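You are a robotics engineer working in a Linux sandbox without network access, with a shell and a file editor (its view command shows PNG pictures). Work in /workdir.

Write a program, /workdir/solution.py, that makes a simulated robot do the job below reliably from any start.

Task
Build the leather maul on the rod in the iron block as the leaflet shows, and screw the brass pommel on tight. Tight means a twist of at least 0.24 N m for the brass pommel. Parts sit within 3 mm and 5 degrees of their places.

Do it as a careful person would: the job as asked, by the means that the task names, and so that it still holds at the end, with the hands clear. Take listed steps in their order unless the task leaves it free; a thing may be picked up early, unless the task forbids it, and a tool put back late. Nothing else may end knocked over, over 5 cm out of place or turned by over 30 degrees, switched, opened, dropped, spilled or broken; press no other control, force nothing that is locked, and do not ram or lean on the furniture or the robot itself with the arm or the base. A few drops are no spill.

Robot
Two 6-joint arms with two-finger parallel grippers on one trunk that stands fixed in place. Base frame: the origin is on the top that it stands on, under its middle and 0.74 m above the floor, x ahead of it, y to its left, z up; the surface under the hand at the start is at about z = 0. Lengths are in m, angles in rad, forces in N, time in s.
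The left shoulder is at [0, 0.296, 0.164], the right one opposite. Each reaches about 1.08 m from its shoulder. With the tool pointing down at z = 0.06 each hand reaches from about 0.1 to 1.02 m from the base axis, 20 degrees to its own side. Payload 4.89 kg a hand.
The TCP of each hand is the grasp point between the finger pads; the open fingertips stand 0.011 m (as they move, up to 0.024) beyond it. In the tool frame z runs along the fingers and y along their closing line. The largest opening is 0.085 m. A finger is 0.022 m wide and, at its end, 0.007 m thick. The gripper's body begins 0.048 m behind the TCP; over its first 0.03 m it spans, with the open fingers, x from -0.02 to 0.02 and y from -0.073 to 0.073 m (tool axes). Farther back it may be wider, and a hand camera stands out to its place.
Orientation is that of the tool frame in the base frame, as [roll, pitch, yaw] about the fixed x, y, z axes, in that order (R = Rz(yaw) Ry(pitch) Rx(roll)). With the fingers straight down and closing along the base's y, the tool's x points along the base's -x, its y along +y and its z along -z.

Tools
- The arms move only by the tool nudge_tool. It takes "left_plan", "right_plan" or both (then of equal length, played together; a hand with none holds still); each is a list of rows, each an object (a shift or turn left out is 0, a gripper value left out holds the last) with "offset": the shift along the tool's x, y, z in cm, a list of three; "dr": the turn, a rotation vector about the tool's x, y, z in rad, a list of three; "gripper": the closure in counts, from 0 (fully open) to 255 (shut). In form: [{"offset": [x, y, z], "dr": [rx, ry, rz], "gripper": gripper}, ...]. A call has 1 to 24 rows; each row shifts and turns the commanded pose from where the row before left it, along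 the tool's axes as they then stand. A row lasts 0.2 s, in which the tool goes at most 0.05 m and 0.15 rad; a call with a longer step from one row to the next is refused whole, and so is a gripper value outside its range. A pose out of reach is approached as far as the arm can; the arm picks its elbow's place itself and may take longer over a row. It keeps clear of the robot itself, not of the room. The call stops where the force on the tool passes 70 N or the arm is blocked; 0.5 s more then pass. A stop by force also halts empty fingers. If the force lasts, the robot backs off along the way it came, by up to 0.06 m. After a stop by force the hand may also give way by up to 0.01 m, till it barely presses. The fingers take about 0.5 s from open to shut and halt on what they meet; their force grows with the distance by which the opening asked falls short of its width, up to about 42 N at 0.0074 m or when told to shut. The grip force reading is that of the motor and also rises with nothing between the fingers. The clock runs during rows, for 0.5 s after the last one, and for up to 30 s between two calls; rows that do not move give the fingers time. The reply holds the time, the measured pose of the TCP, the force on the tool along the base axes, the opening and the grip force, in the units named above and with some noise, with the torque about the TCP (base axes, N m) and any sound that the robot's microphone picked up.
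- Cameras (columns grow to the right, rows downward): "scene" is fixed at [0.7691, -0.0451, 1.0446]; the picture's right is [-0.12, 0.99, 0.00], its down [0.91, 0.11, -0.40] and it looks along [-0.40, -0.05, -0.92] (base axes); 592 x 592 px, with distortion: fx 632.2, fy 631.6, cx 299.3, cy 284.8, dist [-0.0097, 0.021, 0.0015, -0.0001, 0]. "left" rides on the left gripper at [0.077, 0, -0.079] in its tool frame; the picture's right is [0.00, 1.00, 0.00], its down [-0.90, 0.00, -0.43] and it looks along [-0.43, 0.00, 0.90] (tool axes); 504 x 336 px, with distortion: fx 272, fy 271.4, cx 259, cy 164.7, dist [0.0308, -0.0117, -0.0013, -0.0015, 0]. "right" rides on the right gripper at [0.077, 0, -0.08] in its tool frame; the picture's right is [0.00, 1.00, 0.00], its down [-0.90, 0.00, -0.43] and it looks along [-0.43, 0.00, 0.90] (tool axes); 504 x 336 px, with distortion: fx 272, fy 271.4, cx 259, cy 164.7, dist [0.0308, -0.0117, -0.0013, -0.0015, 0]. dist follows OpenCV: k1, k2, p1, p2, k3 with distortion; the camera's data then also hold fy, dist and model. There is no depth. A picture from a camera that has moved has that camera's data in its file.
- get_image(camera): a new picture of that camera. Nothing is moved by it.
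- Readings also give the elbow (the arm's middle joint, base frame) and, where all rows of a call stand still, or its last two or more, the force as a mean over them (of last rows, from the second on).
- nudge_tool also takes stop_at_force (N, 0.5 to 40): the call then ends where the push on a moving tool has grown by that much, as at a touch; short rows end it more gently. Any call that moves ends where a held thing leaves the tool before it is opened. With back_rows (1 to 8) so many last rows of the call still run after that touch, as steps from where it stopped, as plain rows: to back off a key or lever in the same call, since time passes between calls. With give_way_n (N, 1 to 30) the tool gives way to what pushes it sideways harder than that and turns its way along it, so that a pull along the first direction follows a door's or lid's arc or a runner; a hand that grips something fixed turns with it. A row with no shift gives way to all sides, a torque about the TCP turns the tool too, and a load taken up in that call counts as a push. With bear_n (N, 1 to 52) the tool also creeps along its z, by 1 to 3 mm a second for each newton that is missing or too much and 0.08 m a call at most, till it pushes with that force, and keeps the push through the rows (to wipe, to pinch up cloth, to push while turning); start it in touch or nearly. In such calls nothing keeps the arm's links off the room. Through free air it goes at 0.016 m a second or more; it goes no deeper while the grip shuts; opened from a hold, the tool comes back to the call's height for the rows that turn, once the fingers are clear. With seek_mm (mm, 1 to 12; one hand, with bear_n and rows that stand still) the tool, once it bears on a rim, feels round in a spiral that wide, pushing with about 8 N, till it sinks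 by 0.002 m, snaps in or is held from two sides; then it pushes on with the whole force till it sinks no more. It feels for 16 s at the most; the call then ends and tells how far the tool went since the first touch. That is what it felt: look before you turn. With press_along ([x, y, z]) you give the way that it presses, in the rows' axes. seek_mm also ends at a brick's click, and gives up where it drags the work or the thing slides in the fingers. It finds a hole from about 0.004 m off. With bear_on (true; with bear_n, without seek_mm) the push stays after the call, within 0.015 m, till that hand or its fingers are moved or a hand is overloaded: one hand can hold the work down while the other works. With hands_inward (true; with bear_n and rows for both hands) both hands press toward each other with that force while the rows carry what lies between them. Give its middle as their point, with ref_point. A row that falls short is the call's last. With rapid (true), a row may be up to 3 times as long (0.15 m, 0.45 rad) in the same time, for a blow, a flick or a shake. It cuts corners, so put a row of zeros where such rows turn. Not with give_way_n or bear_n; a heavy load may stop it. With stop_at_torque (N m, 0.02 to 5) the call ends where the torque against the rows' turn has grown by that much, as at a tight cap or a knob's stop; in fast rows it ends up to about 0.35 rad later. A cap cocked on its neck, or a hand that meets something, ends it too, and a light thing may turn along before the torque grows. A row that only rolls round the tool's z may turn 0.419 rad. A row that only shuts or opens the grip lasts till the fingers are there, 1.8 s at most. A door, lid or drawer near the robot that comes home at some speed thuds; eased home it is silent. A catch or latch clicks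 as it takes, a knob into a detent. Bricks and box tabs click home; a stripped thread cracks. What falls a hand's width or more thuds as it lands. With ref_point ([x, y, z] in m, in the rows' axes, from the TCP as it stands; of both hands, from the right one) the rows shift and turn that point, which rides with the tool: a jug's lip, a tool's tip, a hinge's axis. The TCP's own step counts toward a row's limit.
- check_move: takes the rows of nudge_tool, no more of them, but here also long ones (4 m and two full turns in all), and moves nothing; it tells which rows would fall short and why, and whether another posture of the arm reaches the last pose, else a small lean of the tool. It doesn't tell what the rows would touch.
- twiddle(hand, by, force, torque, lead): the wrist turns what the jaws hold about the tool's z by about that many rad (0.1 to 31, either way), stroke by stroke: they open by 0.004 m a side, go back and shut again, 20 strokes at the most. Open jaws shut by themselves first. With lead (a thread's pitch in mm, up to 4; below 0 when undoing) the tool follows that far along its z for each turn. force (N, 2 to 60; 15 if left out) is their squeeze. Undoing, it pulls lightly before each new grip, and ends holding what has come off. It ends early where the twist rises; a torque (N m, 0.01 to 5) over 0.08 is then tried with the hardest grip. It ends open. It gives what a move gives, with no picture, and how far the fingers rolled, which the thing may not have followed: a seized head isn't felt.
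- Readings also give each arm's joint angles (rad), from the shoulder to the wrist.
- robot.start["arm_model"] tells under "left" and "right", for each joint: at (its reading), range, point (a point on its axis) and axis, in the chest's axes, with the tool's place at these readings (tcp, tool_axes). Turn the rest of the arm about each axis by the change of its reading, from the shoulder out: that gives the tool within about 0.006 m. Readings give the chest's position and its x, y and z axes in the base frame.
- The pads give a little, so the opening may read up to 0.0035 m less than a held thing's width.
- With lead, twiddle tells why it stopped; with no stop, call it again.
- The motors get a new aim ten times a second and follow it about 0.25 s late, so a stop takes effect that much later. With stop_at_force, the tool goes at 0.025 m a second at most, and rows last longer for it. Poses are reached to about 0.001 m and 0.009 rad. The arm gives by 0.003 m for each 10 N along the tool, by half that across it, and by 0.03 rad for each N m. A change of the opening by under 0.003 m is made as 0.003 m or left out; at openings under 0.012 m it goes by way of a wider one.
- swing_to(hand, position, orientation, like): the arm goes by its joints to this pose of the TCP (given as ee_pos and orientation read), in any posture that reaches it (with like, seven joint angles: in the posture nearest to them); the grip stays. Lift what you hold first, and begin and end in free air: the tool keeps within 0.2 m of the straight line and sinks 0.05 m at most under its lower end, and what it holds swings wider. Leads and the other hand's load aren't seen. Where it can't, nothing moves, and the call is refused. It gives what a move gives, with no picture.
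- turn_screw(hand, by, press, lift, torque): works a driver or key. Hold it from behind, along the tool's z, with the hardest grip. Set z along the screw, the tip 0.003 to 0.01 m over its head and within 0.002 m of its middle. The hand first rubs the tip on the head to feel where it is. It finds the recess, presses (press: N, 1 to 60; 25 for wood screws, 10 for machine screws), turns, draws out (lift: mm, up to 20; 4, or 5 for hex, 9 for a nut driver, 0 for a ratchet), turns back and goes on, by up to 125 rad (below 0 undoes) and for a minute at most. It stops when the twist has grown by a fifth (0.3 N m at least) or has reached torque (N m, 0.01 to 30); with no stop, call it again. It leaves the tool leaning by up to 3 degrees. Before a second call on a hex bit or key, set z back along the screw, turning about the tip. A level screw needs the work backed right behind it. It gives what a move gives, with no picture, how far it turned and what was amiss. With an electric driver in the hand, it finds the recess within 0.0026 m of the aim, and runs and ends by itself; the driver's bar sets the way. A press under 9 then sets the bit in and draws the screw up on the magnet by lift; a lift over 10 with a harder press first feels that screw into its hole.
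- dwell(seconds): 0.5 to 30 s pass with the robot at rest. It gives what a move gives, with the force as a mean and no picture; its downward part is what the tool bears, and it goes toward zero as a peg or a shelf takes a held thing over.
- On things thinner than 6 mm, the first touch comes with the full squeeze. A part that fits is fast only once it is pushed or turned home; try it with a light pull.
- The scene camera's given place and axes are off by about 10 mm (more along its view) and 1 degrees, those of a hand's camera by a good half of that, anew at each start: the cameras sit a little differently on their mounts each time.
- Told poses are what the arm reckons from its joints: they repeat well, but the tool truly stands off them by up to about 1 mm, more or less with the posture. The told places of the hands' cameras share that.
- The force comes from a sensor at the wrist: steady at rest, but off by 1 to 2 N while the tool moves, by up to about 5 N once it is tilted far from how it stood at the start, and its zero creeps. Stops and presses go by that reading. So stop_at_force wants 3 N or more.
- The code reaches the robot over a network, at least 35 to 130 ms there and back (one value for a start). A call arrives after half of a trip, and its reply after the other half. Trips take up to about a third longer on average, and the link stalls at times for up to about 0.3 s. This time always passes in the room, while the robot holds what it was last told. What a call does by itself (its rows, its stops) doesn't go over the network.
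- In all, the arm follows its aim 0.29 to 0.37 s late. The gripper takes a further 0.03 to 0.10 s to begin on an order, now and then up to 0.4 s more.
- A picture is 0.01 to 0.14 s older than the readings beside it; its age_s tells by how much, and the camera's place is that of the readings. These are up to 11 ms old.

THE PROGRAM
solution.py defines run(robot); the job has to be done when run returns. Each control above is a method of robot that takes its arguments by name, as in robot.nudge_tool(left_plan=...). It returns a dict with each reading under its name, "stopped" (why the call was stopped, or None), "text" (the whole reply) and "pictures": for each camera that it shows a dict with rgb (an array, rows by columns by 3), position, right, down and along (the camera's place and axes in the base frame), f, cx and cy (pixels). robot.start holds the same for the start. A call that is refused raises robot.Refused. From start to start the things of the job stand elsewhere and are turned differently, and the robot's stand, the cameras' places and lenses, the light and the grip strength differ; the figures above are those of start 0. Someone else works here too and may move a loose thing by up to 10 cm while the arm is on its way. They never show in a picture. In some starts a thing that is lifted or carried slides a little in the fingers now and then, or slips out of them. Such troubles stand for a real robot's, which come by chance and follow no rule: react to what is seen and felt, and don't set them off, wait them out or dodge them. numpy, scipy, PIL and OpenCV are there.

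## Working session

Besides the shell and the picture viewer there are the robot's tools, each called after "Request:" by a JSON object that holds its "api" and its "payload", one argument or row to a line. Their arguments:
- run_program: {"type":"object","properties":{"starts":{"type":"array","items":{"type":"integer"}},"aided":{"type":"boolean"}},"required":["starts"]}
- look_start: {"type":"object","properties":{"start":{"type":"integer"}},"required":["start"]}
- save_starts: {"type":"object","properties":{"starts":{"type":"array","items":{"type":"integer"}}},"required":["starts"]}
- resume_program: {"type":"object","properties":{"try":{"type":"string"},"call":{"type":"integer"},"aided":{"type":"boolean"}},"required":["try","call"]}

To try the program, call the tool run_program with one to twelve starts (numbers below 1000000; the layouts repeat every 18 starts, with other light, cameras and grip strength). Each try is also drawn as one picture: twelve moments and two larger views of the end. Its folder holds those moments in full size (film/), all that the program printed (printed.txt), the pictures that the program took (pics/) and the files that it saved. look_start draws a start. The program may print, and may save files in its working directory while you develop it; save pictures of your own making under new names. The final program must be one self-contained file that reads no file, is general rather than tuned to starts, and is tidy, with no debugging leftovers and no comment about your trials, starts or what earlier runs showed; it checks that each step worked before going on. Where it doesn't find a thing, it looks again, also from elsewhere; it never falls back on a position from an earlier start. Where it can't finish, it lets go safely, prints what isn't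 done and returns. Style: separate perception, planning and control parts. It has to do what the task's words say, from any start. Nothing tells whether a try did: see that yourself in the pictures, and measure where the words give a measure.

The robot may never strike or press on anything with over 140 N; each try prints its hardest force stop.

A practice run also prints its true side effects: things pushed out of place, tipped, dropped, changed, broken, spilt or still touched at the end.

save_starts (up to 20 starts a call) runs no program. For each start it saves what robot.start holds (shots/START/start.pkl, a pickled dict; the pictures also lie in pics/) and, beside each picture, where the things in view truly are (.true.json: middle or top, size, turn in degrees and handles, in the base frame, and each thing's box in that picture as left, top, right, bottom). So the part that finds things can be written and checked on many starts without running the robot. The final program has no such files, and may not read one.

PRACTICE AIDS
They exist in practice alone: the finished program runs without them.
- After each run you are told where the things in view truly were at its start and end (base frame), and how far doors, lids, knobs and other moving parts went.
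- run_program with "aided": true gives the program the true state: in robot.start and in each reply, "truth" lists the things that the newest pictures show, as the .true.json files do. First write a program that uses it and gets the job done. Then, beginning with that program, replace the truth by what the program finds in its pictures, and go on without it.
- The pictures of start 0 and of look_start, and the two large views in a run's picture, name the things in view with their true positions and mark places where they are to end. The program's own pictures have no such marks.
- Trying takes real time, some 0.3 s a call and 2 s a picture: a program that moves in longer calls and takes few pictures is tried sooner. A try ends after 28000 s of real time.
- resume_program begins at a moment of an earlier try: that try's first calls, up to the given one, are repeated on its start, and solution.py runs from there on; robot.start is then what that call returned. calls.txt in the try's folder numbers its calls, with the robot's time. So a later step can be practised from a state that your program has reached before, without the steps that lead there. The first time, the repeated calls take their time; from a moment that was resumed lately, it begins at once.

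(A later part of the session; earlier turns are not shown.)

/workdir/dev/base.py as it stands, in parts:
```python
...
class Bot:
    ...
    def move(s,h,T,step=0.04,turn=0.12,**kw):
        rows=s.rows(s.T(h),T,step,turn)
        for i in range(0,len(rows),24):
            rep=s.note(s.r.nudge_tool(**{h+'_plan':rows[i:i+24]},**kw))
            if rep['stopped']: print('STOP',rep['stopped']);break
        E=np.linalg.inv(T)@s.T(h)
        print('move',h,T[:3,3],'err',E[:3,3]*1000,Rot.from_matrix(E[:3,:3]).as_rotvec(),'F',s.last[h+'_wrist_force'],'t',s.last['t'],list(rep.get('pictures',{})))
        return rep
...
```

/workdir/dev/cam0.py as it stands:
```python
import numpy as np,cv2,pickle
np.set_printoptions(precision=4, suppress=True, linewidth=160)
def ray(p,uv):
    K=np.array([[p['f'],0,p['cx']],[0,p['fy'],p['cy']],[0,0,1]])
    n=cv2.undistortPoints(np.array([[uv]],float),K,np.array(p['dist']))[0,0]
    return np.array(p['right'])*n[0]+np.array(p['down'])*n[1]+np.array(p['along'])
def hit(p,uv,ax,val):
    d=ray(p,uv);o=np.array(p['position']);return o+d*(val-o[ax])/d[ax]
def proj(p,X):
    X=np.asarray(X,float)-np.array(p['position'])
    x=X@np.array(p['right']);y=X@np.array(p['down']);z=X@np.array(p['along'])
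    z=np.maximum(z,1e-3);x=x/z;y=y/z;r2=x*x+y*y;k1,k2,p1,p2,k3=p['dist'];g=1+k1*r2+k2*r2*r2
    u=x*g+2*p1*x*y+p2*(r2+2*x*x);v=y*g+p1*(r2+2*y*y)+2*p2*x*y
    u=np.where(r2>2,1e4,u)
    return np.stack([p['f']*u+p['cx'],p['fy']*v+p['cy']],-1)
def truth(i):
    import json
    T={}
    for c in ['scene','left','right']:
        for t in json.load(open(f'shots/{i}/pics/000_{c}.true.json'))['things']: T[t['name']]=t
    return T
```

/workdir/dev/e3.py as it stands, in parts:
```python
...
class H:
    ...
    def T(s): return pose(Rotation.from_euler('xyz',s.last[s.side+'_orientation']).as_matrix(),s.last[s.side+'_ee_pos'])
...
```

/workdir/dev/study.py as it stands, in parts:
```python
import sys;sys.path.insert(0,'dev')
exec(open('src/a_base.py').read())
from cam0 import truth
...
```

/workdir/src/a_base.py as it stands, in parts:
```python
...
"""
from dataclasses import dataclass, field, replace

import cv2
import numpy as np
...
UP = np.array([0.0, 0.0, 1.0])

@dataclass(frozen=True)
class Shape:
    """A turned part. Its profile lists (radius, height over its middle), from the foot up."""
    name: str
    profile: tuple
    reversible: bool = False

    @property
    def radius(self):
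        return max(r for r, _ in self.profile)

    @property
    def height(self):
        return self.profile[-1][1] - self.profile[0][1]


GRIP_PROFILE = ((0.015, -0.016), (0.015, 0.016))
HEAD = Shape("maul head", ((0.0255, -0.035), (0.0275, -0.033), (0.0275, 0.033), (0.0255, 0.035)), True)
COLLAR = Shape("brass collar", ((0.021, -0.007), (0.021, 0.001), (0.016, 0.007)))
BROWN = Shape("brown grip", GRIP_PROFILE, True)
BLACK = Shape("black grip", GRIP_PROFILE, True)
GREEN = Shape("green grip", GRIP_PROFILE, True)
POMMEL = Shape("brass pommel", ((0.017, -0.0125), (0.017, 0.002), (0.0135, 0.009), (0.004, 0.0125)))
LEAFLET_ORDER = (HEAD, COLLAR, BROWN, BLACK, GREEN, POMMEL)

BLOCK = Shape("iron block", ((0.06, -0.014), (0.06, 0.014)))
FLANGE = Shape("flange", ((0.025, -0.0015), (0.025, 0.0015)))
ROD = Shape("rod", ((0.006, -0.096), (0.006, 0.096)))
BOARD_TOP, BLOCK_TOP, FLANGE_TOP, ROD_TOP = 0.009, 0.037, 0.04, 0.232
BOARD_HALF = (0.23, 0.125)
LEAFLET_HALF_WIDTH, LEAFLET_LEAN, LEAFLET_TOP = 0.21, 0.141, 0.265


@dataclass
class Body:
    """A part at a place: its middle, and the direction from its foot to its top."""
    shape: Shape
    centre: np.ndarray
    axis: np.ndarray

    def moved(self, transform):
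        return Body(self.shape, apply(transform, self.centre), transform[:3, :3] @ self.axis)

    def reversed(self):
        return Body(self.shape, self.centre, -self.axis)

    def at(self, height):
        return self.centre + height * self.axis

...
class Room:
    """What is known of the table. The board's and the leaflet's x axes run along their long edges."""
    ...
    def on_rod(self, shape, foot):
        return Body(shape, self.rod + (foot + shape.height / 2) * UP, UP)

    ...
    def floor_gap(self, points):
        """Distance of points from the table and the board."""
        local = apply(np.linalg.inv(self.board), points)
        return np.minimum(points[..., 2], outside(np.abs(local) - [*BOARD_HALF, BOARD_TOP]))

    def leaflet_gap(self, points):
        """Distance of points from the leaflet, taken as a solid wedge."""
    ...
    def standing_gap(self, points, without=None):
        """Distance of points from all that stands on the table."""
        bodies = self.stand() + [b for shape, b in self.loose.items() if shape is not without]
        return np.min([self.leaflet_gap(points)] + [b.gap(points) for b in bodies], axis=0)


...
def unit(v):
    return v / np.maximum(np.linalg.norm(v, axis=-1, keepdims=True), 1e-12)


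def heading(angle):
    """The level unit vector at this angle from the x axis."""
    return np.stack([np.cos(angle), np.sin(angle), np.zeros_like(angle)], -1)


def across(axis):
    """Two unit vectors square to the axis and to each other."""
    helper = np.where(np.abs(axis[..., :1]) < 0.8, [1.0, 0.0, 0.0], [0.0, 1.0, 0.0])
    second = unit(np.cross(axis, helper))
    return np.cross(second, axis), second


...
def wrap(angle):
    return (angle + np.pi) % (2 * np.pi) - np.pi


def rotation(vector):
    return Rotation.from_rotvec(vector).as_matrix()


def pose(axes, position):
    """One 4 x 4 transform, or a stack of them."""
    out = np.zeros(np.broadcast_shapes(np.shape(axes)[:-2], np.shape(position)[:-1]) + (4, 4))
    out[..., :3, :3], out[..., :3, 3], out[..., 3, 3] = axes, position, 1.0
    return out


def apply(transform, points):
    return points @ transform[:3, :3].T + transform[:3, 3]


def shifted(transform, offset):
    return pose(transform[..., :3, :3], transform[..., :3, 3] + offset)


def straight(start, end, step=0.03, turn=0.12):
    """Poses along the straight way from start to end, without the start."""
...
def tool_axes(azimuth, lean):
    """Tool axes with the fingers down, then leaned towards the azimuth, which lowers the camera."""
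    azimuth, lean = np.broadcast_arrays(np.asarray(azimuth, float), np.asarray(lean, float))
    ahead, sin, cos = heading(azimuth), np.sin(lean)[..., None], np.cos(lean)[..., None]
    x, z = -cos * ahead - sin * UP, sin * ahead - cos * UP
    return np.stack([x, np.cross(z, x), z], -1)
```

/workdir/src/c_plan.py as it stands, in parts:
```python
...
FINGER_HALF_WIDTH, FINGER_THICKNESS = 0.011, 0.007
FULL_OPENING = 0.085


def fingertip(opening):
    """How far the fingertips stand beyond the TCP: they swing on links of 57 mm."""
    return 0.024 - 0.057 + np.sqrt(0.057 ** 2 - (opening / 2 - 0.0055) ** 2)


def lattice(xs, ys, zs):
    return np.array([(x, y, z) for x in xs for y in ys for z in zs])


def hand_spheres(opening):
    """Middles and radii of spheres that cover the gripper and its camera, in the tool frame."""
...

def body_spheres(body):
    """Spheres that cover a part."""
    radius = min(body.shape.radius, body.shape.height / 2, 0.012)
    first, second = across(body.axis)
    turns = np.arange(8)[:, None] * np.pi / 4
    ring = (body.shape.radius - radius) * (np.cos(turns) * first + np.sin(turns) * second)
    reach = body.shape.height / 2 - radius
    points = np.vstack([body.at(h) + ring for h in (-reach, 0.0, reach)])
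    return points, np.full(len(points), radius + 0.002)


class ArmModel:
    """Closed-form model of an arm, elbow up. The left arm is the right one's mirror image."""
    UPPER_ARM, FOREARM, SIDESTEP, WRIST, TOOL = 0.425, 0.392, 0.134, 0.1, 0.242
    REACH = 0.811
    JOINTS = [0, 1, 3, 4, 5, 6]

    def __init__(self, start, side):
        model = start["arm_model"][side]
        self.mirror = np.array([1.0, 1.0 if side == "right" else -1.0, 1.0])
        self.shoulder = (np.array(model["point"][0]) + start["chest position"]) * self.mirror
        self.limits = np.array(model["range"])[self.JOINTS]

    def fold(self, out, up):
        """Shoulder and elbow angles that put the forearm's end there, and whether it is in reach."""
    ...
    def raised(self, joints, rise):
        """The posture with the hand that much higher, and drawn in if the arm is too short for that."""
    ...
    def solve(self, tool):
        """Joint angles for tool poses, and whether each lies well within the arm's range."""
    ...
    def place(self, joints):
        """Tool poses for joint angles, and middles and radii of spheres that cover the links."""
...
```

```bash
cd /workdir && python - <<'E'
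s=open('src/a_base.py').read()
s=s.replace('''    """A turned part. Its profile lists (radius, height over its middle), from the foot up."""
    name: str
    profile: tuple
    reversible: bool = False
''','''    """A turned part. Its profile lists (radius, height over its middle), from the foot up."""
    name: str
    profile: tuple
    band: tuple = None          # the heights between which the pads should touch it
    reversible: bool = False
''')
a=s.index('GRIP_PROFILE = ');b=s.index('LEAFLET_ORDER = ')
s=s[:a]+'''HEAD = Shape("maul head", ((0.0255, -0.035), (0.0275, -0.033), (0.0275, 0.033), (0.0255, 0.035)),
             band=(-0.01, 0.03), reversible=True)
COLLAR = Shape("brass collar", ((0.021, -0.007), (0.021, 0.001), (0.016, 0.007)), band=(-0.007, 0.001))
BROWN = Shape("brown grip", ((0.015, -0.016), (0.015, 0.016)), band=(-0.008, 0.016), reversible=True)
BLACK = replace(BROWN, name="black grip")
GREEN = replace(BROWN, name="green grip")
POMMEL = Shape("brass pommel", ((0.017, -0.0125), (0.017, 0.002), (0.0135, 0.009), (0.004, 0.0125)),
               band=(-0.0125, 0.002))
'''+s[b:]
s=s.replace("from dataclasses import dataclass, field, replace\n","from dataclasses import dataclass, field, replace\nfrom itertools import product\n")
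s=s.replace('''def apply(transform, points):
    return points @ transform[:3, :3].T + transform[:3, 3]
''','''def apply(transform, points):
    return points @ np.swapaxes(transform[..., :3, :3], -1, -2) + transform[..., :3, 3][..., None, :].squeeze(
        () if transform.ndim > 2 else 0)
''') if False else s
s=s.replace('''def across(axis):
    """Two unit vectors square to the axis and to each other."""
    helper = np.where(np.abs(axis[..., :1]) < 0.8, [1.0, 0.0, 0.0], [0.0, 1.0, 0.0])
    second = unit(np.cross(axis, helper))
    return np.cross(second, axis), second
''','''def frame(axis, square_to=UP):
    """Axes whose z is the given axis and whose y is also square to the other vector, where that tells."""
    y = np.cross(square_to, axis)
    y = unit(y if np.linalg.norm(y) > 1e-3 else np.cross(axis, np.roll(square_to, 1)))
    return np.column_stack([np.cross(y, axis), y, axis])
''')
open('src/a_base.py','w').write(s)
s=open('src/c_plan.py').read()
s=s.replace('''    first, second = across(body.axis)
    turns = np.arange(8)[:, None] * np.pi / 4
    ring = (body.shape.radius - radius) * (np.cos(turns) * first + np.sin(turns) * second)
''','''    ring = (body.shape.radius - radius) * heading(np.arange(8) * np.pi / 4) @ frame(body.axis).T
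''')
s=s.replace("    REACH = 0.811\n","    REACH = 0.811\n    UPPER, WRIST_SPHERES = slice(0, 19), slice(36, None)\n")
s+='''

@dataclass
class Move:
    """A straight move of the hand, from a pose in free air to a pose at work."""
    start: np.ndarray
    end: np.ndarray
    cost: float
    opening: float


class Planner:
    """Chooses poses and routes for one arm that keep it clear of the room and of the robot."""
    AZIMUTHS = np.radians(np.arange(-180, 180, 10))
    HEADROOM = 0.28
    HOVER = 0.065

    def __init__(self, model, room):
        self.model, self.room = model, room
        self.other_arm = np.zeros((0, 3)), np.zeros(0)
        self.leaflet_slack = 0.0

    def robot_gap(self, points, radii, links, link_radii):
        """Distance of the wrist and the hand from the pole, both arms' bases and links."""
        upper = ArmModel.UPPER
        own = np.linalg.norm(points[..., None, :] - links[..., None, upper, :][..., ::3, :], axis=-1)
        other = np.linalg.norm(points[..., None, :] - self.other_arm[0][::3], axis=-1)
        posts = [np.linalg.norm(points[..., :2] - xy, axis=-1) - 0.07
                 for xy in ([0, 0], (self.model.shoulder * self.model.mirror)[:2])]
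        gaps = [(own - link_radii[upper][::3]).min(-1), (other - self.other_arm[1][::3]).min(-1, initial=1), *posts]
        return (np.min(gaps, axis=0) - radii).min(-1) - 0.03

    def clearance(self, joints, opening, load=None, without=None):
        """For each posture, the least distance of arm, hand and load from what they must not touch."""
        tools, links, link_radii = self.model.place(joints)
        hand, hand_radii = hand_spheres(opening)
        if load is not None:
            hand, hand_radii = (np.concatenate(pair) for pair in zip((hand, hand_radii), body_spheres(load)))
        first, wrist = ArmModel.UPPER.stop, ArmModel.WRIST_SPHERES.start - ArmModel.UPPER.stop
        points = np.concatenate([links[..., first:, :], carried(tools, hand)], -2)
        radii = np.concatenate([link_radii[first:] + 0.005, hand_radii])
        gap = self.robot_gap(points[..., wrist::2, :], radii[wrist::2], links, link_radii)
        if self.room.leaflet is None:
            return np.minimum(gap, (points[..., 2] - radii).min(-1) - self.HEADROOM)
        standing = (self.room.standing_gap(points, without) - radii).min(-1)
        upper_arm = (self.room.leaflet_gap(links[..., :first, :]) - link_radii[:first]).min(-1) + self.leaflet_slack
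        floor = (self.room.floor_gap(points) - radii).min(-1)
        return np.min([gap, standing, upper_arm, np.where(floor > 0.001, 1.0, floor - 0.001)], axis=0)

    def moves(self, starts, ends, opening, costs=0.0, without=None, near=None):
        """The possible ones of these straight moves, the roomiest and easiest first."""
        shares = np.linspace(0, 1, 4)[:, None, None]
        joints, possible = self.model.solve(shifted(starts, shares * (ends - starts)[:, :3, 3]))
        possible = possible.all(0) & (np.ptp(joints, axis=0).max(-1) < 1.5)
        gap = np.full(len(starts), -1.0)
        if possible.any():
            gap[possible] = self.clearance(joints[:, possible], opening, without=without).min(0)
        costs = costs + 0.03 / (np.clip(gap, 0, 0.04) + 0.005) + 0.5 * np.cos(joints[-1, :, 4]) ** 2
        if near is not None:
            costs = costs + 0.1 * np.linalg.norm(joints[0] - near, axis=-1)
        return [Move(starts[i], ends[i], costs[i], opening) for i in np.argsort(costs) if gap[i] > 0.003]

    def route(self, start, goal, opening, load=None):
        """Tool poses from one posture to another, over what is in the way. None if there is no way."""
        ends = np.array([start, goal])
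        heights = self.model.place(ends)[0][:, 2, 3]
        needed = min(0.02, self.clearance(ends, opening, load).min() - 0.002)
        for level in (0.0, 0.15, 0.2, 0.26, 0.32, 0.38, 0.45):
            up, down = (self.model.raised(q, max(level - z, 0)) for q, z in zip(ends, heights))
            path = np.vstack([self.steps(a, b) for a, b in ((start, up), (up, down), (down, goal))])
            if self.clearance(path, opening, load).min() >= needed:
                return self.model.place(path)[0]
        return None

    def steps(self, start, goal):
        """Postures on the way from one to another, each a row's length from the last."""
        tools = self.model.place(np.linspace(start, goal, 21))[0]
        shift = np.linalg.norm(np.diff(tools[:, :3, 3], axis=0), axis=-1).max()
        turn = Rotation.from_matrix(np.swapaxes(tools[:-1, :3, :3], 1, 2) @ tools[1:, :3, :3]).magnitude().max()
        return np.linspace(start, goal, int(20 * max(shift / 0.035, turn / 0.12)) + 2)[1:]

    def views(self, target, standoff, lean=0.0, azimuth=None, near=None):
        """Poses that show the target ahead of the fingers, the nearest to this lean and azimuth first."""
        azimuths, leans = (a.ravel() for a in np.meshgrid(self.AZIMUTHS, np.radians(np.arange(-30, 51, 10))))
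        axes = tool_axes(azimuths, leans)
        tools = pose(axes, target - standoff * axes[..., 2])
        costs = 2 * np.abs(leans - lean) + (0 if azimuth is None else 2 * np.abs(wrap(azimuths - azimuth)))
        if self.room.leaflet is not None:
            sight = np.linspace(carried(tools, CAMERA[None])[:, 0], target, 14, axis=1)
            far = np.linalg.norm(sight - target, axis=-1) > 0.05
            costs = costs + 2.0 * np.any(far & (self.room.standing_gap(sight) < 0.015), axis=1)
        return self.moves(tools, tools, FULL_OPENING, costs, near=near)

    def grasps(self, body, lean, near):
        """Ways down to a part that take it across its axis, with the fingers at this lean to the axis."""
        shape, width, found = body.shape, 2 * body.shape.radius, []
        for end in (body, body.reversed()) if shape.reversible else (body,):
            axes = frame(end.axis) @ tool_axes(self.AZIMUTHS, lean)
            axes = axes[(np.abs(axes[:, 2, 1]) < 0.35) & (axes[:, 2, 2] < -0.3)]
            if not len(axes):
                continue
            tools = pose(axes, end.at(np.mean(shape.band)) - (fingertip(width) - 0.013) * axes[..., 2])
            pads = hand_spheres(width + 0.006)[0][:24]
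            for _ in range(4):
                lack = 0.0022 - self.room.floor_gap(carried(tools, pads)).min(-1)
                tools = shifted(tools, np.maximum(lack, 0)[:, None] * UP)
            touch = pad_contact(tools, end)
            costs = 0.004 / (np.minimum(touch, 0.02) + 0.001) + 3 * np.abs(axes[:, 2, 1])
            for play, extra in ((0.024, 0.0), (0.012, 1.0)):
                hand, radii = hand_spheres(width + play)
                fits = (touch > 0.0035) & ((body.gap(carried(tools, hand)) - radii).min(-1) > 0)
                found += self.moves(shifted(tools[fits], self.HOVER * UP), tools[fits], width + play,
                                    costs[fits] + extra, without=shape, near=near)
        return sorted(found, key=lambda move: move.cost)

    def holding(self, held, centres, tilt):
        """Tool poses, at all azimuths, that put the held part's middle there, tilted so far from upright."""
        turns = rotation(self.AZIMUTHS[:, None] * UP) @ rotation([0.0, tilt, 0.0])
        axes = turns @ frame(held.axis, np.cross(held.axis, [0.0, 1.0, 0.0]) * -1).T
        return pose(axes, np.reshape(centres, (-1, 1, 3)) - axes @ held.centre).reshape(-1, 4, 4)

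    def threadings(self, held, near=None, drop=0.004):
        """Ways down the rod for a held part, to so far above its seat."""
        above, seat = self.room.on_rod(held.shape, ROD_TOP + 0.025), self.room.seat(held.shape)
        starts, ends = (self.holding(held, centre, 0.0) for centre in (above.centre, seat.at(drop)))
        return self.moves(starts, ends, 2 * held.shape.radius + 0.012, without=held.shape, near=near)

    def set_downs(self, held, tilt, home, near=None):
        """Ways to put a held part on a free spot of the board, near the home point."""
        shape = held.shape
        spots = apply(self.room.board, lattice(np.linspace(-0.19, 0.19, 11), np.linspace(-0.085, 0.085, 5), [BOARD_TOP]))
        free = self.room.standing_gap(spots + 0.015 * UP, without=shape) - shape.radius
        costs = 0.05 / np.clip(free, 0.005, 0.07) + 4 * np.linalg.norm(spots - home, axis=-1)
        best = [i for i in np.argsort(costs) if free[i] > 0.025][:24]
        height = abs(np.cos(tilt)) * shape.height / 2 + abs(np.sin(tilt)) * shape.radius
        ends = self.holding(held, spots[best] + (height + 0.002) * UP, tilt)
        return self.moves(shifted(ends, self.HOVER * UP), ends, 2 * shape.radius + 0.012,
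                          np.repeat(costs[best], len(self.AZIMUTHS)), without=shape, near=near)
'''
s=s.replace('''def body_spheres(body):''','''def carried(tools, points):
    """Where points of the tool frame are, for each of several tool poses."""
    return points @ np.swapaxes(tools[..., :3, :3], -1, -2) + tools[..., None, :3, 3]


def pad_contact(tools, body):
    """For each tool pose, the length over which the pads would touch the part's band."""
    low, high = body.shape.band
    line = carried(np.linalg.inv(tools), body.at(np.linspace(low, high, 30)[:, None]))
    depth = fingertip(2 * body.shape.radius) - line[..., 2]
    touching = (np.abs(line[..., 0]) < FINGER_HALF_WIDTH + 0.001) & (depth > -0.001) & (depth < 0.035)
    return touching.mean(-1) * (high - low)


def body_spheres(body):''')
s=s.replace("FULL_OPENING = 0.085\n","FULL_OPENING = 0.085\nCAMERA = np.array([0.077, 0.0, -0.079])\n")
open('src/c_plan.py','w').write(s)
E
cat > dev/ptest.py <<'E'
import sys,time,pickle;sys.path.insert(0,'dev')
exec(open('src/a_base.py').read()+open('src/c_plan.py').read())
from cam0 import truth
names=['maul head','brass collar','brown leather grip','black leather grip','green leather grip','brass pommel']
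def room_of(T,rng=None):
    b=T.get('iron block') or T['maul rod'];a=np.radians(b['yaw']);rod=np.array([*b['centre'][:2],0]);R=rotation(a*UP)
    l=T.get('maul leaflet')
    if l: L=rotation(np.radians(l['yaw'])*UP);o=np.array([*l['centre'][:2],0])-0.0945*L[:,1]
    else: L=R;o=rod+R@[.1,.16,0]
    room=Room(rod,pose(R,rod-0.0105*R[:,1]),pose(L,o))
    for n,s in zip(names,LEAFLET_ORDER):
        if n not in T: continue
        t=T[n];c=np.array(t['centre']);ax=UP
        if t['tilt']>80: ax=heading(np.array(np.radians(t['yaw']) if rng is None else rng.uniform(0,6.3)))
        elif t['tilt']>5:
            loc=R.T@(c-room.board[:3,3]);k=np.argmax(np.abs(loc[:2])-BOARD_HALF);d=R[:,k]*np.sign(loc[k]);ax=unit(UP+np.tan(np.radians(t['tilt']))*d)
        room.loose[s]=Body(s,c,ax)
    return room
if __name__=='__main__':
  for i in range(18):
    st=pickle.load(open(f'shots/{i}/start.pkl','rb'));room=room_of(truth(i));P=Planner(ArmModel(st,'left'),room);out=[];t0=time.time()
    q=np.array(st['left_joint angles'])[ArmModel.JOINTS]
    for s in LEAFLET_ORDER:
        if s not in room.loose: continue
        b=room.loose[s];r='none'
        for th in ([0] if s is POMMEL else [40,50,60,70,-60,-70,-80]):
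            g=P.grasps(b,np.radians(th),q)
            if not g: continue
            held=b.moved(np.linalg.inv(g[0].end));m=P.threadings(held,q)
            if not m: r='nothread';continue
            q1=P.model.solve(g[0].start)[0];q2=P.model.solve(m[0].start)[0]
            r1=P.route(q,q1,g[0].opening);del room.loose[s];r2=P.route(q1,q2,2*s.radius,held)
            az=lambda T:round(np.degrees(np.arctan2(-T[0,1],T[1,1])))
            r=f'{th} c{g[0].cost:.1f} az{az(g[0].end)} az{az(m[0].end)} {r1 is not None and len(r1)} {r2 is not None and len(r2)}';q=q2;break
        room.loose.pop(s,None);room.threaded.append(s);out.append(r)
    print(i,' | '.join(out),round(time.time()-t0,1))
E
python dev/ptest.py
```

```text
0 40 c1.0 az-40 az-40 17 12 | 40 c1.5 az-40 az-40 10 11 | 40 c1.4 az129 az-40 35 35 | 40 c1.3 az-90 az-40 12 13 | 40 c1.0 az-60 az-40 10 12 | 0 c1.1 az-30 az-40 11 11 0.5
1 40 c1.0 az-50 az-40 20 13 | 40 c1.5 az70 az-40 24 29 | 40 c1.7 az30 az-40 26 26 | 40 c1.3 az-120 az-40 21 24 | 40 c0.9 az-30 az-40 11 11 | none 0.5
2 none | 40 c1.4 az-40 az-40 15 16 | 40 c1.0 az-40 az-40 10 12 | 40 c1.0 az-40 az-40 10 12 | 60 c1.6 az-38 az-40 15 23 | none 0.3
3 40 c1.8 az-140 az-40 24 25 | 40 c1.6 az-50 az-40 10 10 | 40 c1.0 az-40 az-40 11 13 | 40 c1.4 az-130 az-40 19 23 | 40 c0.9 az-30 az-40 10 12 | 0 c2.6 az-50 az-40 10 10 0.4
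4 40 c1.3 az-110 az-40 20 17 | 40 c1.5 az160 az-40 32 37 | 40 c1.8 az41 az-40 25 28 | none | 40 c1.2 az-90 az-40 18 18 | none 0.3
5 40 c1.3 az-40 az-40 18 11 | 40 c2.0 az164 az-40 28 35 | 40 c1.0 az-60 az-40 13 14 | 40 c1.0 az-60 az-40 15 15 | 40 c1.6 az-170 az-40 33 33 | 0 c1.2 az46 az-40 19 19 0.4
6 40 c1.3 az-30 az-40 16 11 | 40 c1.4 az-40 az-40 11 12 | 40 c1.2 az120 az-40 35 35 | 40 c0.9 az-40 az-40 11 12 | 40 c1.2 az-100 az-40 13 16 | none 0.3
7 40 c1.3 az-140 az-40 24 25 | 40 c1.6 az-160 az-40 31 32 | 40 c1.0 az-50 az-40 10 13 | 40 c1.1 az-40 az-40 10 12 | 40 c1.6 az-45 az-40 23 23 | 0 c1.2 az41 az-40 18 18 0.3
8 40 c1.3 az-140 az-40 24 23 | 40 c1.7 az-100 az-40 14 22 | 40 c1.1 az-50 az-40 12 14 | 40 c1.0 az-50 az-40 11 12 | 40 c0.9 az-30 az-40 10 11 | 0 c1.1 az-30 az-40 12 13 0.3
9 40 c3.0 az-126 az-40 21 18 | 40 c1.3 az-50 az-40 10 13 | 40 c1.0 az-40 az-40 12 14 | 40 c1.2 az-30 az-40 14 14 | 40 c2.3 az-30 az-40 10 10 | none 0.2
10 40 c1.3 az-130 az-40 22 23 | 40 c1.4 az-80 az-40 12 17 | 40 c1.2 az120 az-40 35 35 | 40 c0.9 az-30 az-40 11 13 | 40 c1.1 az-70 az-40 11 11 | 0 c1.1 az-30 az-40 13 12 0.3
11 40 c1.4 az-140 az-40 24 23 | 40 c1.5 az100 az-40 32 36 | 40 c1.5 az116 az-40 31 34 | 40 c1.1 az-50 az-40 11 11 | 40 c1.6 az-37 az-40 20 23 | 0 c1.2 az45 az-40 19 19 0.4
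12 40 c1.4 az-120 az-40 21 21 | 40 c1.6 az-50 az-40 10 12 | 40 c1.0 az-40 az-40 11 14 | 40 c1.6 az-120 az-40 17 17 | 40 c2.2 az-40 az-40 10 10 | 0 c1.1 az-40 az-40 14 12 0.3
13 40 c1.3 az-130 az-40 22 23 | 40 c1.4 az-60 az-40 10 12 | 40 c1.0 az-40 az-40 13 14 | 40 c1.0 az-40 az-40 13 13 | 40 c1.1 az-70 az-40 11 12 | 0 c1.1 az-40 az-40 10 11 0.3
14 40 c1.3 az-150 az-40 26 27 | 40 c1.9 az-140 az-40 26 29 | 40 c0.9 az-50 az-40 10 11 | 40 c1.4 az-150 az-40 23 30 | 40 c0.9 az-30 az-40 11 11 | none 0.4
15 40 c1.3 az-150 az-40 26 27 | 40 c1.5 az-40 az-40 10 10 | 40 c1.0 az-30 az-40 11 13 | 40 c2.0 az-180 az-40 27 34 | 40 c1.3 az-160 az-40 32 32 | 0 c1.1 az-30 az-40 12 10 0.4
16 40 c1.1 az-50 az-40 17 11 | 40 c1.2 az-30 az-40 12 14 | 40 c1.0 az-50 az-40 10 10 | 40 c1.2 az-50 az-40 10 12 | 40 c1.3 az170 az-40 29 35 | 0 c1.1 az-40 az-40 13 11 0.3
17 40 c1.1 az-50 az-40 18 12 | 40 c1.7 az-60 az-40 10 14 | 40 c1.5 az114 az-40 31 34 | 40 c1.5 az-70 az-40 13 13 | 40 c1.0 az-30 az-40 11 13 | 0 c1.1 az-30 az-40 14 12 0.3
```

```bash
cd /workdir && python - <<'E'
import pickle,numpy as np
for i in range(18):
    s=pickle.load(open(f'shots/{i}/start.pkl','rb'))
    print(i,[(c,p.get('model'),p['rgb'].shape[:2],p['f'],np.round(p.get('dist',[0])[:2],3).tolist()) for c,p in s['pictures'].items() if c!='right'])
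E
cat > src/d_arm.py <<'E'


# ======================================================================================
# Control
# ======================================================================================

class Setback(Exception):
    """A step did not work. It may be tried again after a new look."""


class Arm:
    """One arm with its gripper and camera."""
    ROWS_PER_CALL = 22
    OPENING_PER_COUNT = 0.000334

    def __init__(self, robot, side, room):
        self.robot, self.side = robot, side
        self.model = ArmModel(robot.start, side)
        self.planner = Planner(self.model, room)
        self.readings = robot.start
        self.mount = None       # the camera's true place in its told frame, once calibrated
        self.held = None        # the part in the fingers, in the tool frame

    @property
    def tool(self):
        axes = Rotation.from_euler("xyz", self.readings[f"{self.side}_orientation"]).as_matrix()
        return pose(axes, self.readings[f"{self.side}_ee_pos"])

    @property
    def joints(self):
        return np.array(self.readings[f"{self.side}_joint angles"])[ArmModel.JOINTS]

    @property
    def opening(self):
        return self.readings[f"{self.side}_opening"]

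    def rows(self, tools):
        """The plan that leads from the present pose through these poses."""
        steps = np.linalg.inv([self.tool, *tools[:-1]]) @ tools
        turns = Rotation.from_matrix(steps[:, :3, :3]).as_rotvec()
        return [{"offset": (100 * step[:3, 3]).tolist(), "dr": turn.tolist()} for step, turn in zip(steps, turns)]

    def nudge(self, rows, **options):
        self.readings = self.robot.nudge_tool(**{f"{self.side}_plan": rows}, **options)
        return self.readings["stopped"]

    def follow(self, tools, **options):
        """Pass through the poses and come to rest. Returns why the robot stopped early, or None."""
        for first in range(0, len(tools), self.ROWS_PER_CALL):
            part = tools[first:first + self.ROWS_PER_CALL]
            rest = [{"offset": [0, 0, 0]}] * 2 if first + len(part) == len(tools) else []
            stopped = self.nudge(self.rows(part) + rest, **options)
            if stopped:
                return stopped
            if np.linalg.norm(self.tool[:3, 3] - part[-1][:3, 3]) > 0.008:
                return "the arm fell short"
        return None

    def slide(self, goal):
        """Go straight to a pose through free air."""
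        stopped = self.follow(straight(self.tool, goal))
        if stopped:
            raise Setback(stopped)

    def feel(self, goal, force, step=0.004):
        """Go straight to a pose, slowly. Returns whether a touch ended the move."""
        return self.follow(straight(self.tool, goal, step), stop_at_force=force) is not None

    def allows(self, tools):
        """Whether the robot itself finds that it can pass through these poses."""
        picked = tools[np.unique(np.linspace(0, len(tools) - 1, self.ROWS_PER_CALL).round().astype(int))]
        return "fall short" not in self.robot.check_move(**{f"{self.side}_plan": self.rows(picked)})["text"]

    def go(self, moves):
        """Travel to the start of the first of these moves that can be made, and return that move."""
        for move in moves[:12]:
            route = self.planner.route(self.joints, self.model.solve(move.start)[0], self.opening, self.held)
            if route is not None and self.allows(np.concatenate([route, [move.end]])):
                stopped = self.follow(route)
                if stopped:
                    raise Setback(stopped)
                return move
        raise Setback(f"no clear way for the {self.side} arm")

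    def set_opening(self, width):
        counts = (FULL_OPENING - width) / self.OPENING_PER_COUNT
        self.nudge([{"gripper": int(np.clip(round(counts), 0, 255))}])

    def look(self):
        picture = self.robot.get_image(camera=self.side)["pictures"][self.side]
        return View(picture, self.mount, self.tool, self.opening)
E
cat > dev/g1.py <<'E'

class View:
    def __init__(s,*a): s.a=a
def run(robot):
    import pickle
    log=[];T={t['name']:t for t in robot.start['truth']};room=Room()
    L,R=Arm(robot,'left',room),Arm(robot,'right',room)
    def pic(arm,tag,cam=None):
        cam=cam or arm.side;rep=robot.get_image(camera=cam)
        for t in rep['truth']: T[t['name']]=t
        log.append(dict(tag=tag,cam=cam,pic=rep['pictures'][cam],tool=arm.tool,opening=arm.opening,truth={t['name']:t for t in rep['truth']}))
    try:
        q=R.joints;park=np.array([q[0],-0.5,1.0,0.5,1.571,0.0])
        if abs(q[0])<1.5: print(R.follow(R.model.place(np.vstack([R.planner.steps(q,R.model.raised(q,0.1)),R.planner.steps(R.model.raised(q,0.1),park)]))[0]))
        tool,links,radii=R.model.place(R.joints);hp,hr=hand_spheres(0.085)
        L.planner.other_arm=np.vstack([links,carried(tool,hp)]),np.concatenate([radii,hr]);L.readings=R.readings
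        pic(L,'scene','scene')
        rod=np.array([*(T.get('iron block') or T['maul rod'])['centre'][:2],0])+np.random.default_rng().normal(0,.012,3)*[1,1,0]
        for k,(az,lean,z,so) in enumerate([(45,-20,.05,.42),(135,-10,.05,.36),(-135,-10,.05,.38),(-45,20,.12,.26),(45,30,.12,.26),(-110,30,.12,.26)]):
            m=L.go(L.planner.views(rod+z*UP,so,np.radians(lean),np.radians(az),L.joints));pic(L,f'survey{k}')
        r2=room_of(T);room.rod,room.board,room.leaflet,room.loose=r2.rod,r2.board,r2.leaflet,r2.loose
        for n,s in zip(names,LEAFLET_ORDER):
            if s not in room.loose: print('unseen',n);continue
            for k,(so,lean) in enumerate([(.13,0),(.075,40)]):
                room.loose=room_of(T).loose
                try: L.go(L.planner.views(room.loose[s].centre+(np.random.default_rng().normal(0,.005,3)),so+(.03 if s is HEAD else 0),np.radians(lean),None,L.joints));pic(L,f'{n}{k}')
                except Setback as e: print(n,k,e)
    finally:
        pickle.dump((log,T),open('log.pkl','wb'))
E
(cat src/a_base.py src/c_plan.py src/d_arm.py; sed -n '/^names=/,/^    return room/p' dev/ptest.py; cat dev/g1.py) > solution.py; python -c "import solution"
```

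```text
0 [('scene', 'radial', (592, 592), 632.2, [-0.01, 0.021]), ('left', 'radial', (336, 504), 272.0, [0.031, -0.012])]
1 [('scene', 'radial', (592, 592), 708.2, [-0.01, 0.021]), ('left', 'radial', (336, 504), 272.0, [0.031, -0.012])]
2 [('scene', 'radial', (592, 592), 693.4, [-0.01, 0.021]), ('left', 'radial', (336, 504), 272.0, [0.031, -0.012])]
3 [('scene', 'radial', (592, 592), 633.2, [-0.01, 0.021]), ('left', 'radial', (336, 504), 272.0, [0.031, -0.012])]
4 [('scene', 'radial', (592, 592), 613.5, [-0.01, 0.021]), ('left', 'radial', (336, 504), 272.0, [0.031, -0.012])]
5 [('scene', 'radial', (592, 592), 703.4, [-0.01, 0.021]), ('left', 'radial', (336, 504), 272.0, [0.031, -0.012])]
6 [('scene', 'radial', (592, 592), 632.7, [-0.01, 0.021]), ('left', 'radial', (336, 504), 272.0, [0.031, -0.012])]
7 [('scene', 'radial', (592, 592), 727.6, [-0.01, 0.021]), ('left', 'radial', (336, 504), 272.0, [0.031, -0.012])]
8 [('scene', 'radial', (592, 592), 669.5, [-0.01, 0.021]), ('left', 'radial', (336, 504), 272.0, [0.031, -0.012])]
9 [('scene', 'radial', (592, 592), 719.9, [-0.01, 0.021]), ('left', 'radial', (336, 504), 272.0, [0.031, -0.012])]
10 [('scene', 'radial', (592, 592), 715.7, [-0.01, 0.021]), ('left', 'radial', (336, 504), 272.0, [0.031, -0.012])]
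11 [('scene', 'radial', (592, 592), 678.7, [-0.01, 0.021]), ('left', 'radial', (336, 504), 272.0, [0.031, -0.012])]
12 [('scene', 'radial', (592, 592), 468.8, [-0.01, 0.021]), ('left', 'radial', (336, 504), 272.0, [0.031, -0.012])]
13 [('scene', 'radial', (592, 592), 649.0, [-0.01, 0.021]), ('left', 'radial', (336, 504), 272.0, [0.031, -0.012])]
14 [('scene', 'radial', (592, 592), 491.2, [-0.01, 0.021]), ('left', 'radial', (336, 504), 272.0, [0.031, -0.012])]
15 [('scene', 'radial', (592, 592), 631.2, [-0.01, 0.021]), ('left', 'radial', (336, 504), 272.0, [0.031, -0.012])]
16 [('scene', 'radial', (592, 592), 640.8, [-0.01, 0.021]), ('left', 'radial', (336, 504), 272.0, [0.031, -0.012])]
17 [('scene', 'radial', (592, 592), 777.7, [-0.01, 0.021]), ('left', 'radial', (336, 504), 272.0, [0.031, -0.012])]
```

Request:
{"api": "run_program", "payload": {
  "starts": [0,1],
  "aided": true
}}

```text
start 0: the program ran to its end; ended at 94 s after 61 calls; force stops 0; side effects: none; picture: runs/008_start0/film.png
truly, at the start (base frame, m): maul head middle [0.532, -0.333, 0.044], turned -63.0 degrees; brass collar middle [0.414, -0.061, 0.016], turned 164.0 degrees; brown leather grip middle [0.373, 0.026, 0.02], turned -14.0 degrees; black leather grip middle [0.721, -0.258, 0.025], turned 141.0 degrees; green leather grip middle [0.341, -0.151, 0.025], turned -56.0 degrees; brass pommel middle [0.668, -0.16, 0.022], turned 11.0 degrees; maul rod middle [0.511, -0.186, 0.125], turned 138.0 degrees; iron block middle [0.511, -0.186, 0.023], turned 138.0 degrees; maul board middle [0.518, -0.178, 0.005], turned 138.0 degrees; maul leaflet middle [0.23, -0.272, 0.133], turned 135.0 degrees
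truly, at the end (base frame, m): maul head middle [0.532, -0.333, 0.044], turned -63.0 degrees; brass collar middle [0.414, -0.061, 0.016], turned 164.0 degrees; brown leather grip middle [0.373, 0.026, 0.02], turned -14.0 degrees; black leather grip middle [0.721, -0.258, 0.025], turned 141.0 degrees; green leather grip middle [0.341, -0.151, 0.025], turned -56.0 degrees; brass pommel middle [0.668, -0.16, 0.022], turned 11.0 degrees; maul rod middle [0.511, -0.186, 0.125], turned 138.0 degrees; iron block middle [0.511, -0.186, 0.023], turned 138.0 degrees; maul board middle [0.518, -0.178, 0.005], turned 138.0 degrees; maul leaflet middle [0.23, -0.272, 0.133], turned 135.0 degrees
None

start 1: the program ran to its end; ended at 84 s after 59 calls; force stops 0; side effects: none; picture: runs/008_start1/film.png
truly, at the start (base frame, m): maul head middle [0.513, -0.379, 0.044], turned -25.0 degrees; brass collar middle [0.37, -0.032, 0.016], turned -153.0 degrees; brown leather grip middle [0.398, 0.031, 0.015], turned 30.0 degrees; black leather grip middle [0.644, -0.225, 0.025], turned -66.0 degrees; green leather grip middle [0.56, -0.075, 0.025], turned 80.0 degrees; brass pommel middle [0.765, -0.361, 0.013], turned 12.0 degrees; maul rod middle [0.506, -0.211, 0.125], turned 128.0 degrees; maul leaflet middle [0.23, -0.286, 0.133], turned 120.0 degrees; iron block middle [0.506, -0.211, 0.023], turned 128.0 degrees
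truly, at the end (base frame, m): maul head middle [0.513, -0.379, 0.044], turned -25.0 degrees; brass collar middle [0.37, -0.032, 0.016], turned -153.0 degrees; brown leather grip middle [0.398, 0.031, 0.015], turned 30.0 degrees; black leather grip middle [0.644, -0.225, 0.025], turned -66.0 degrees; green leather grip middle [0.56, -0.075, 0.025], turned 80.0 degrees; brass pommel middle [0.765, -0.361, 0.013], turned 12.0 degrees; maul rod middle [0.506, -0.211, 0.125], turned 128.0 degrees; iron block middle [0.506, -0.211, 0.023], turned 128.0 degrees; maul board middle [0.513, -0.204, 0.005], turned 128.0 degrees
None
```

```bash
cd /workdir && python - <<'E'
import pickle,cv2,numpy as np
log,T=pickle.load(open('runs/008_start0/log.pkl','rb'))
ims=[l['pic']['rgb'] for l in log if l['cam']=='left']
G=np.vstack([np.hstack(ims[k:k+3]) for k in range(0,12,3)])
cv2.imwrite('tmp/a.png',G[...,::-1])
E
```

```text
(no output)
```

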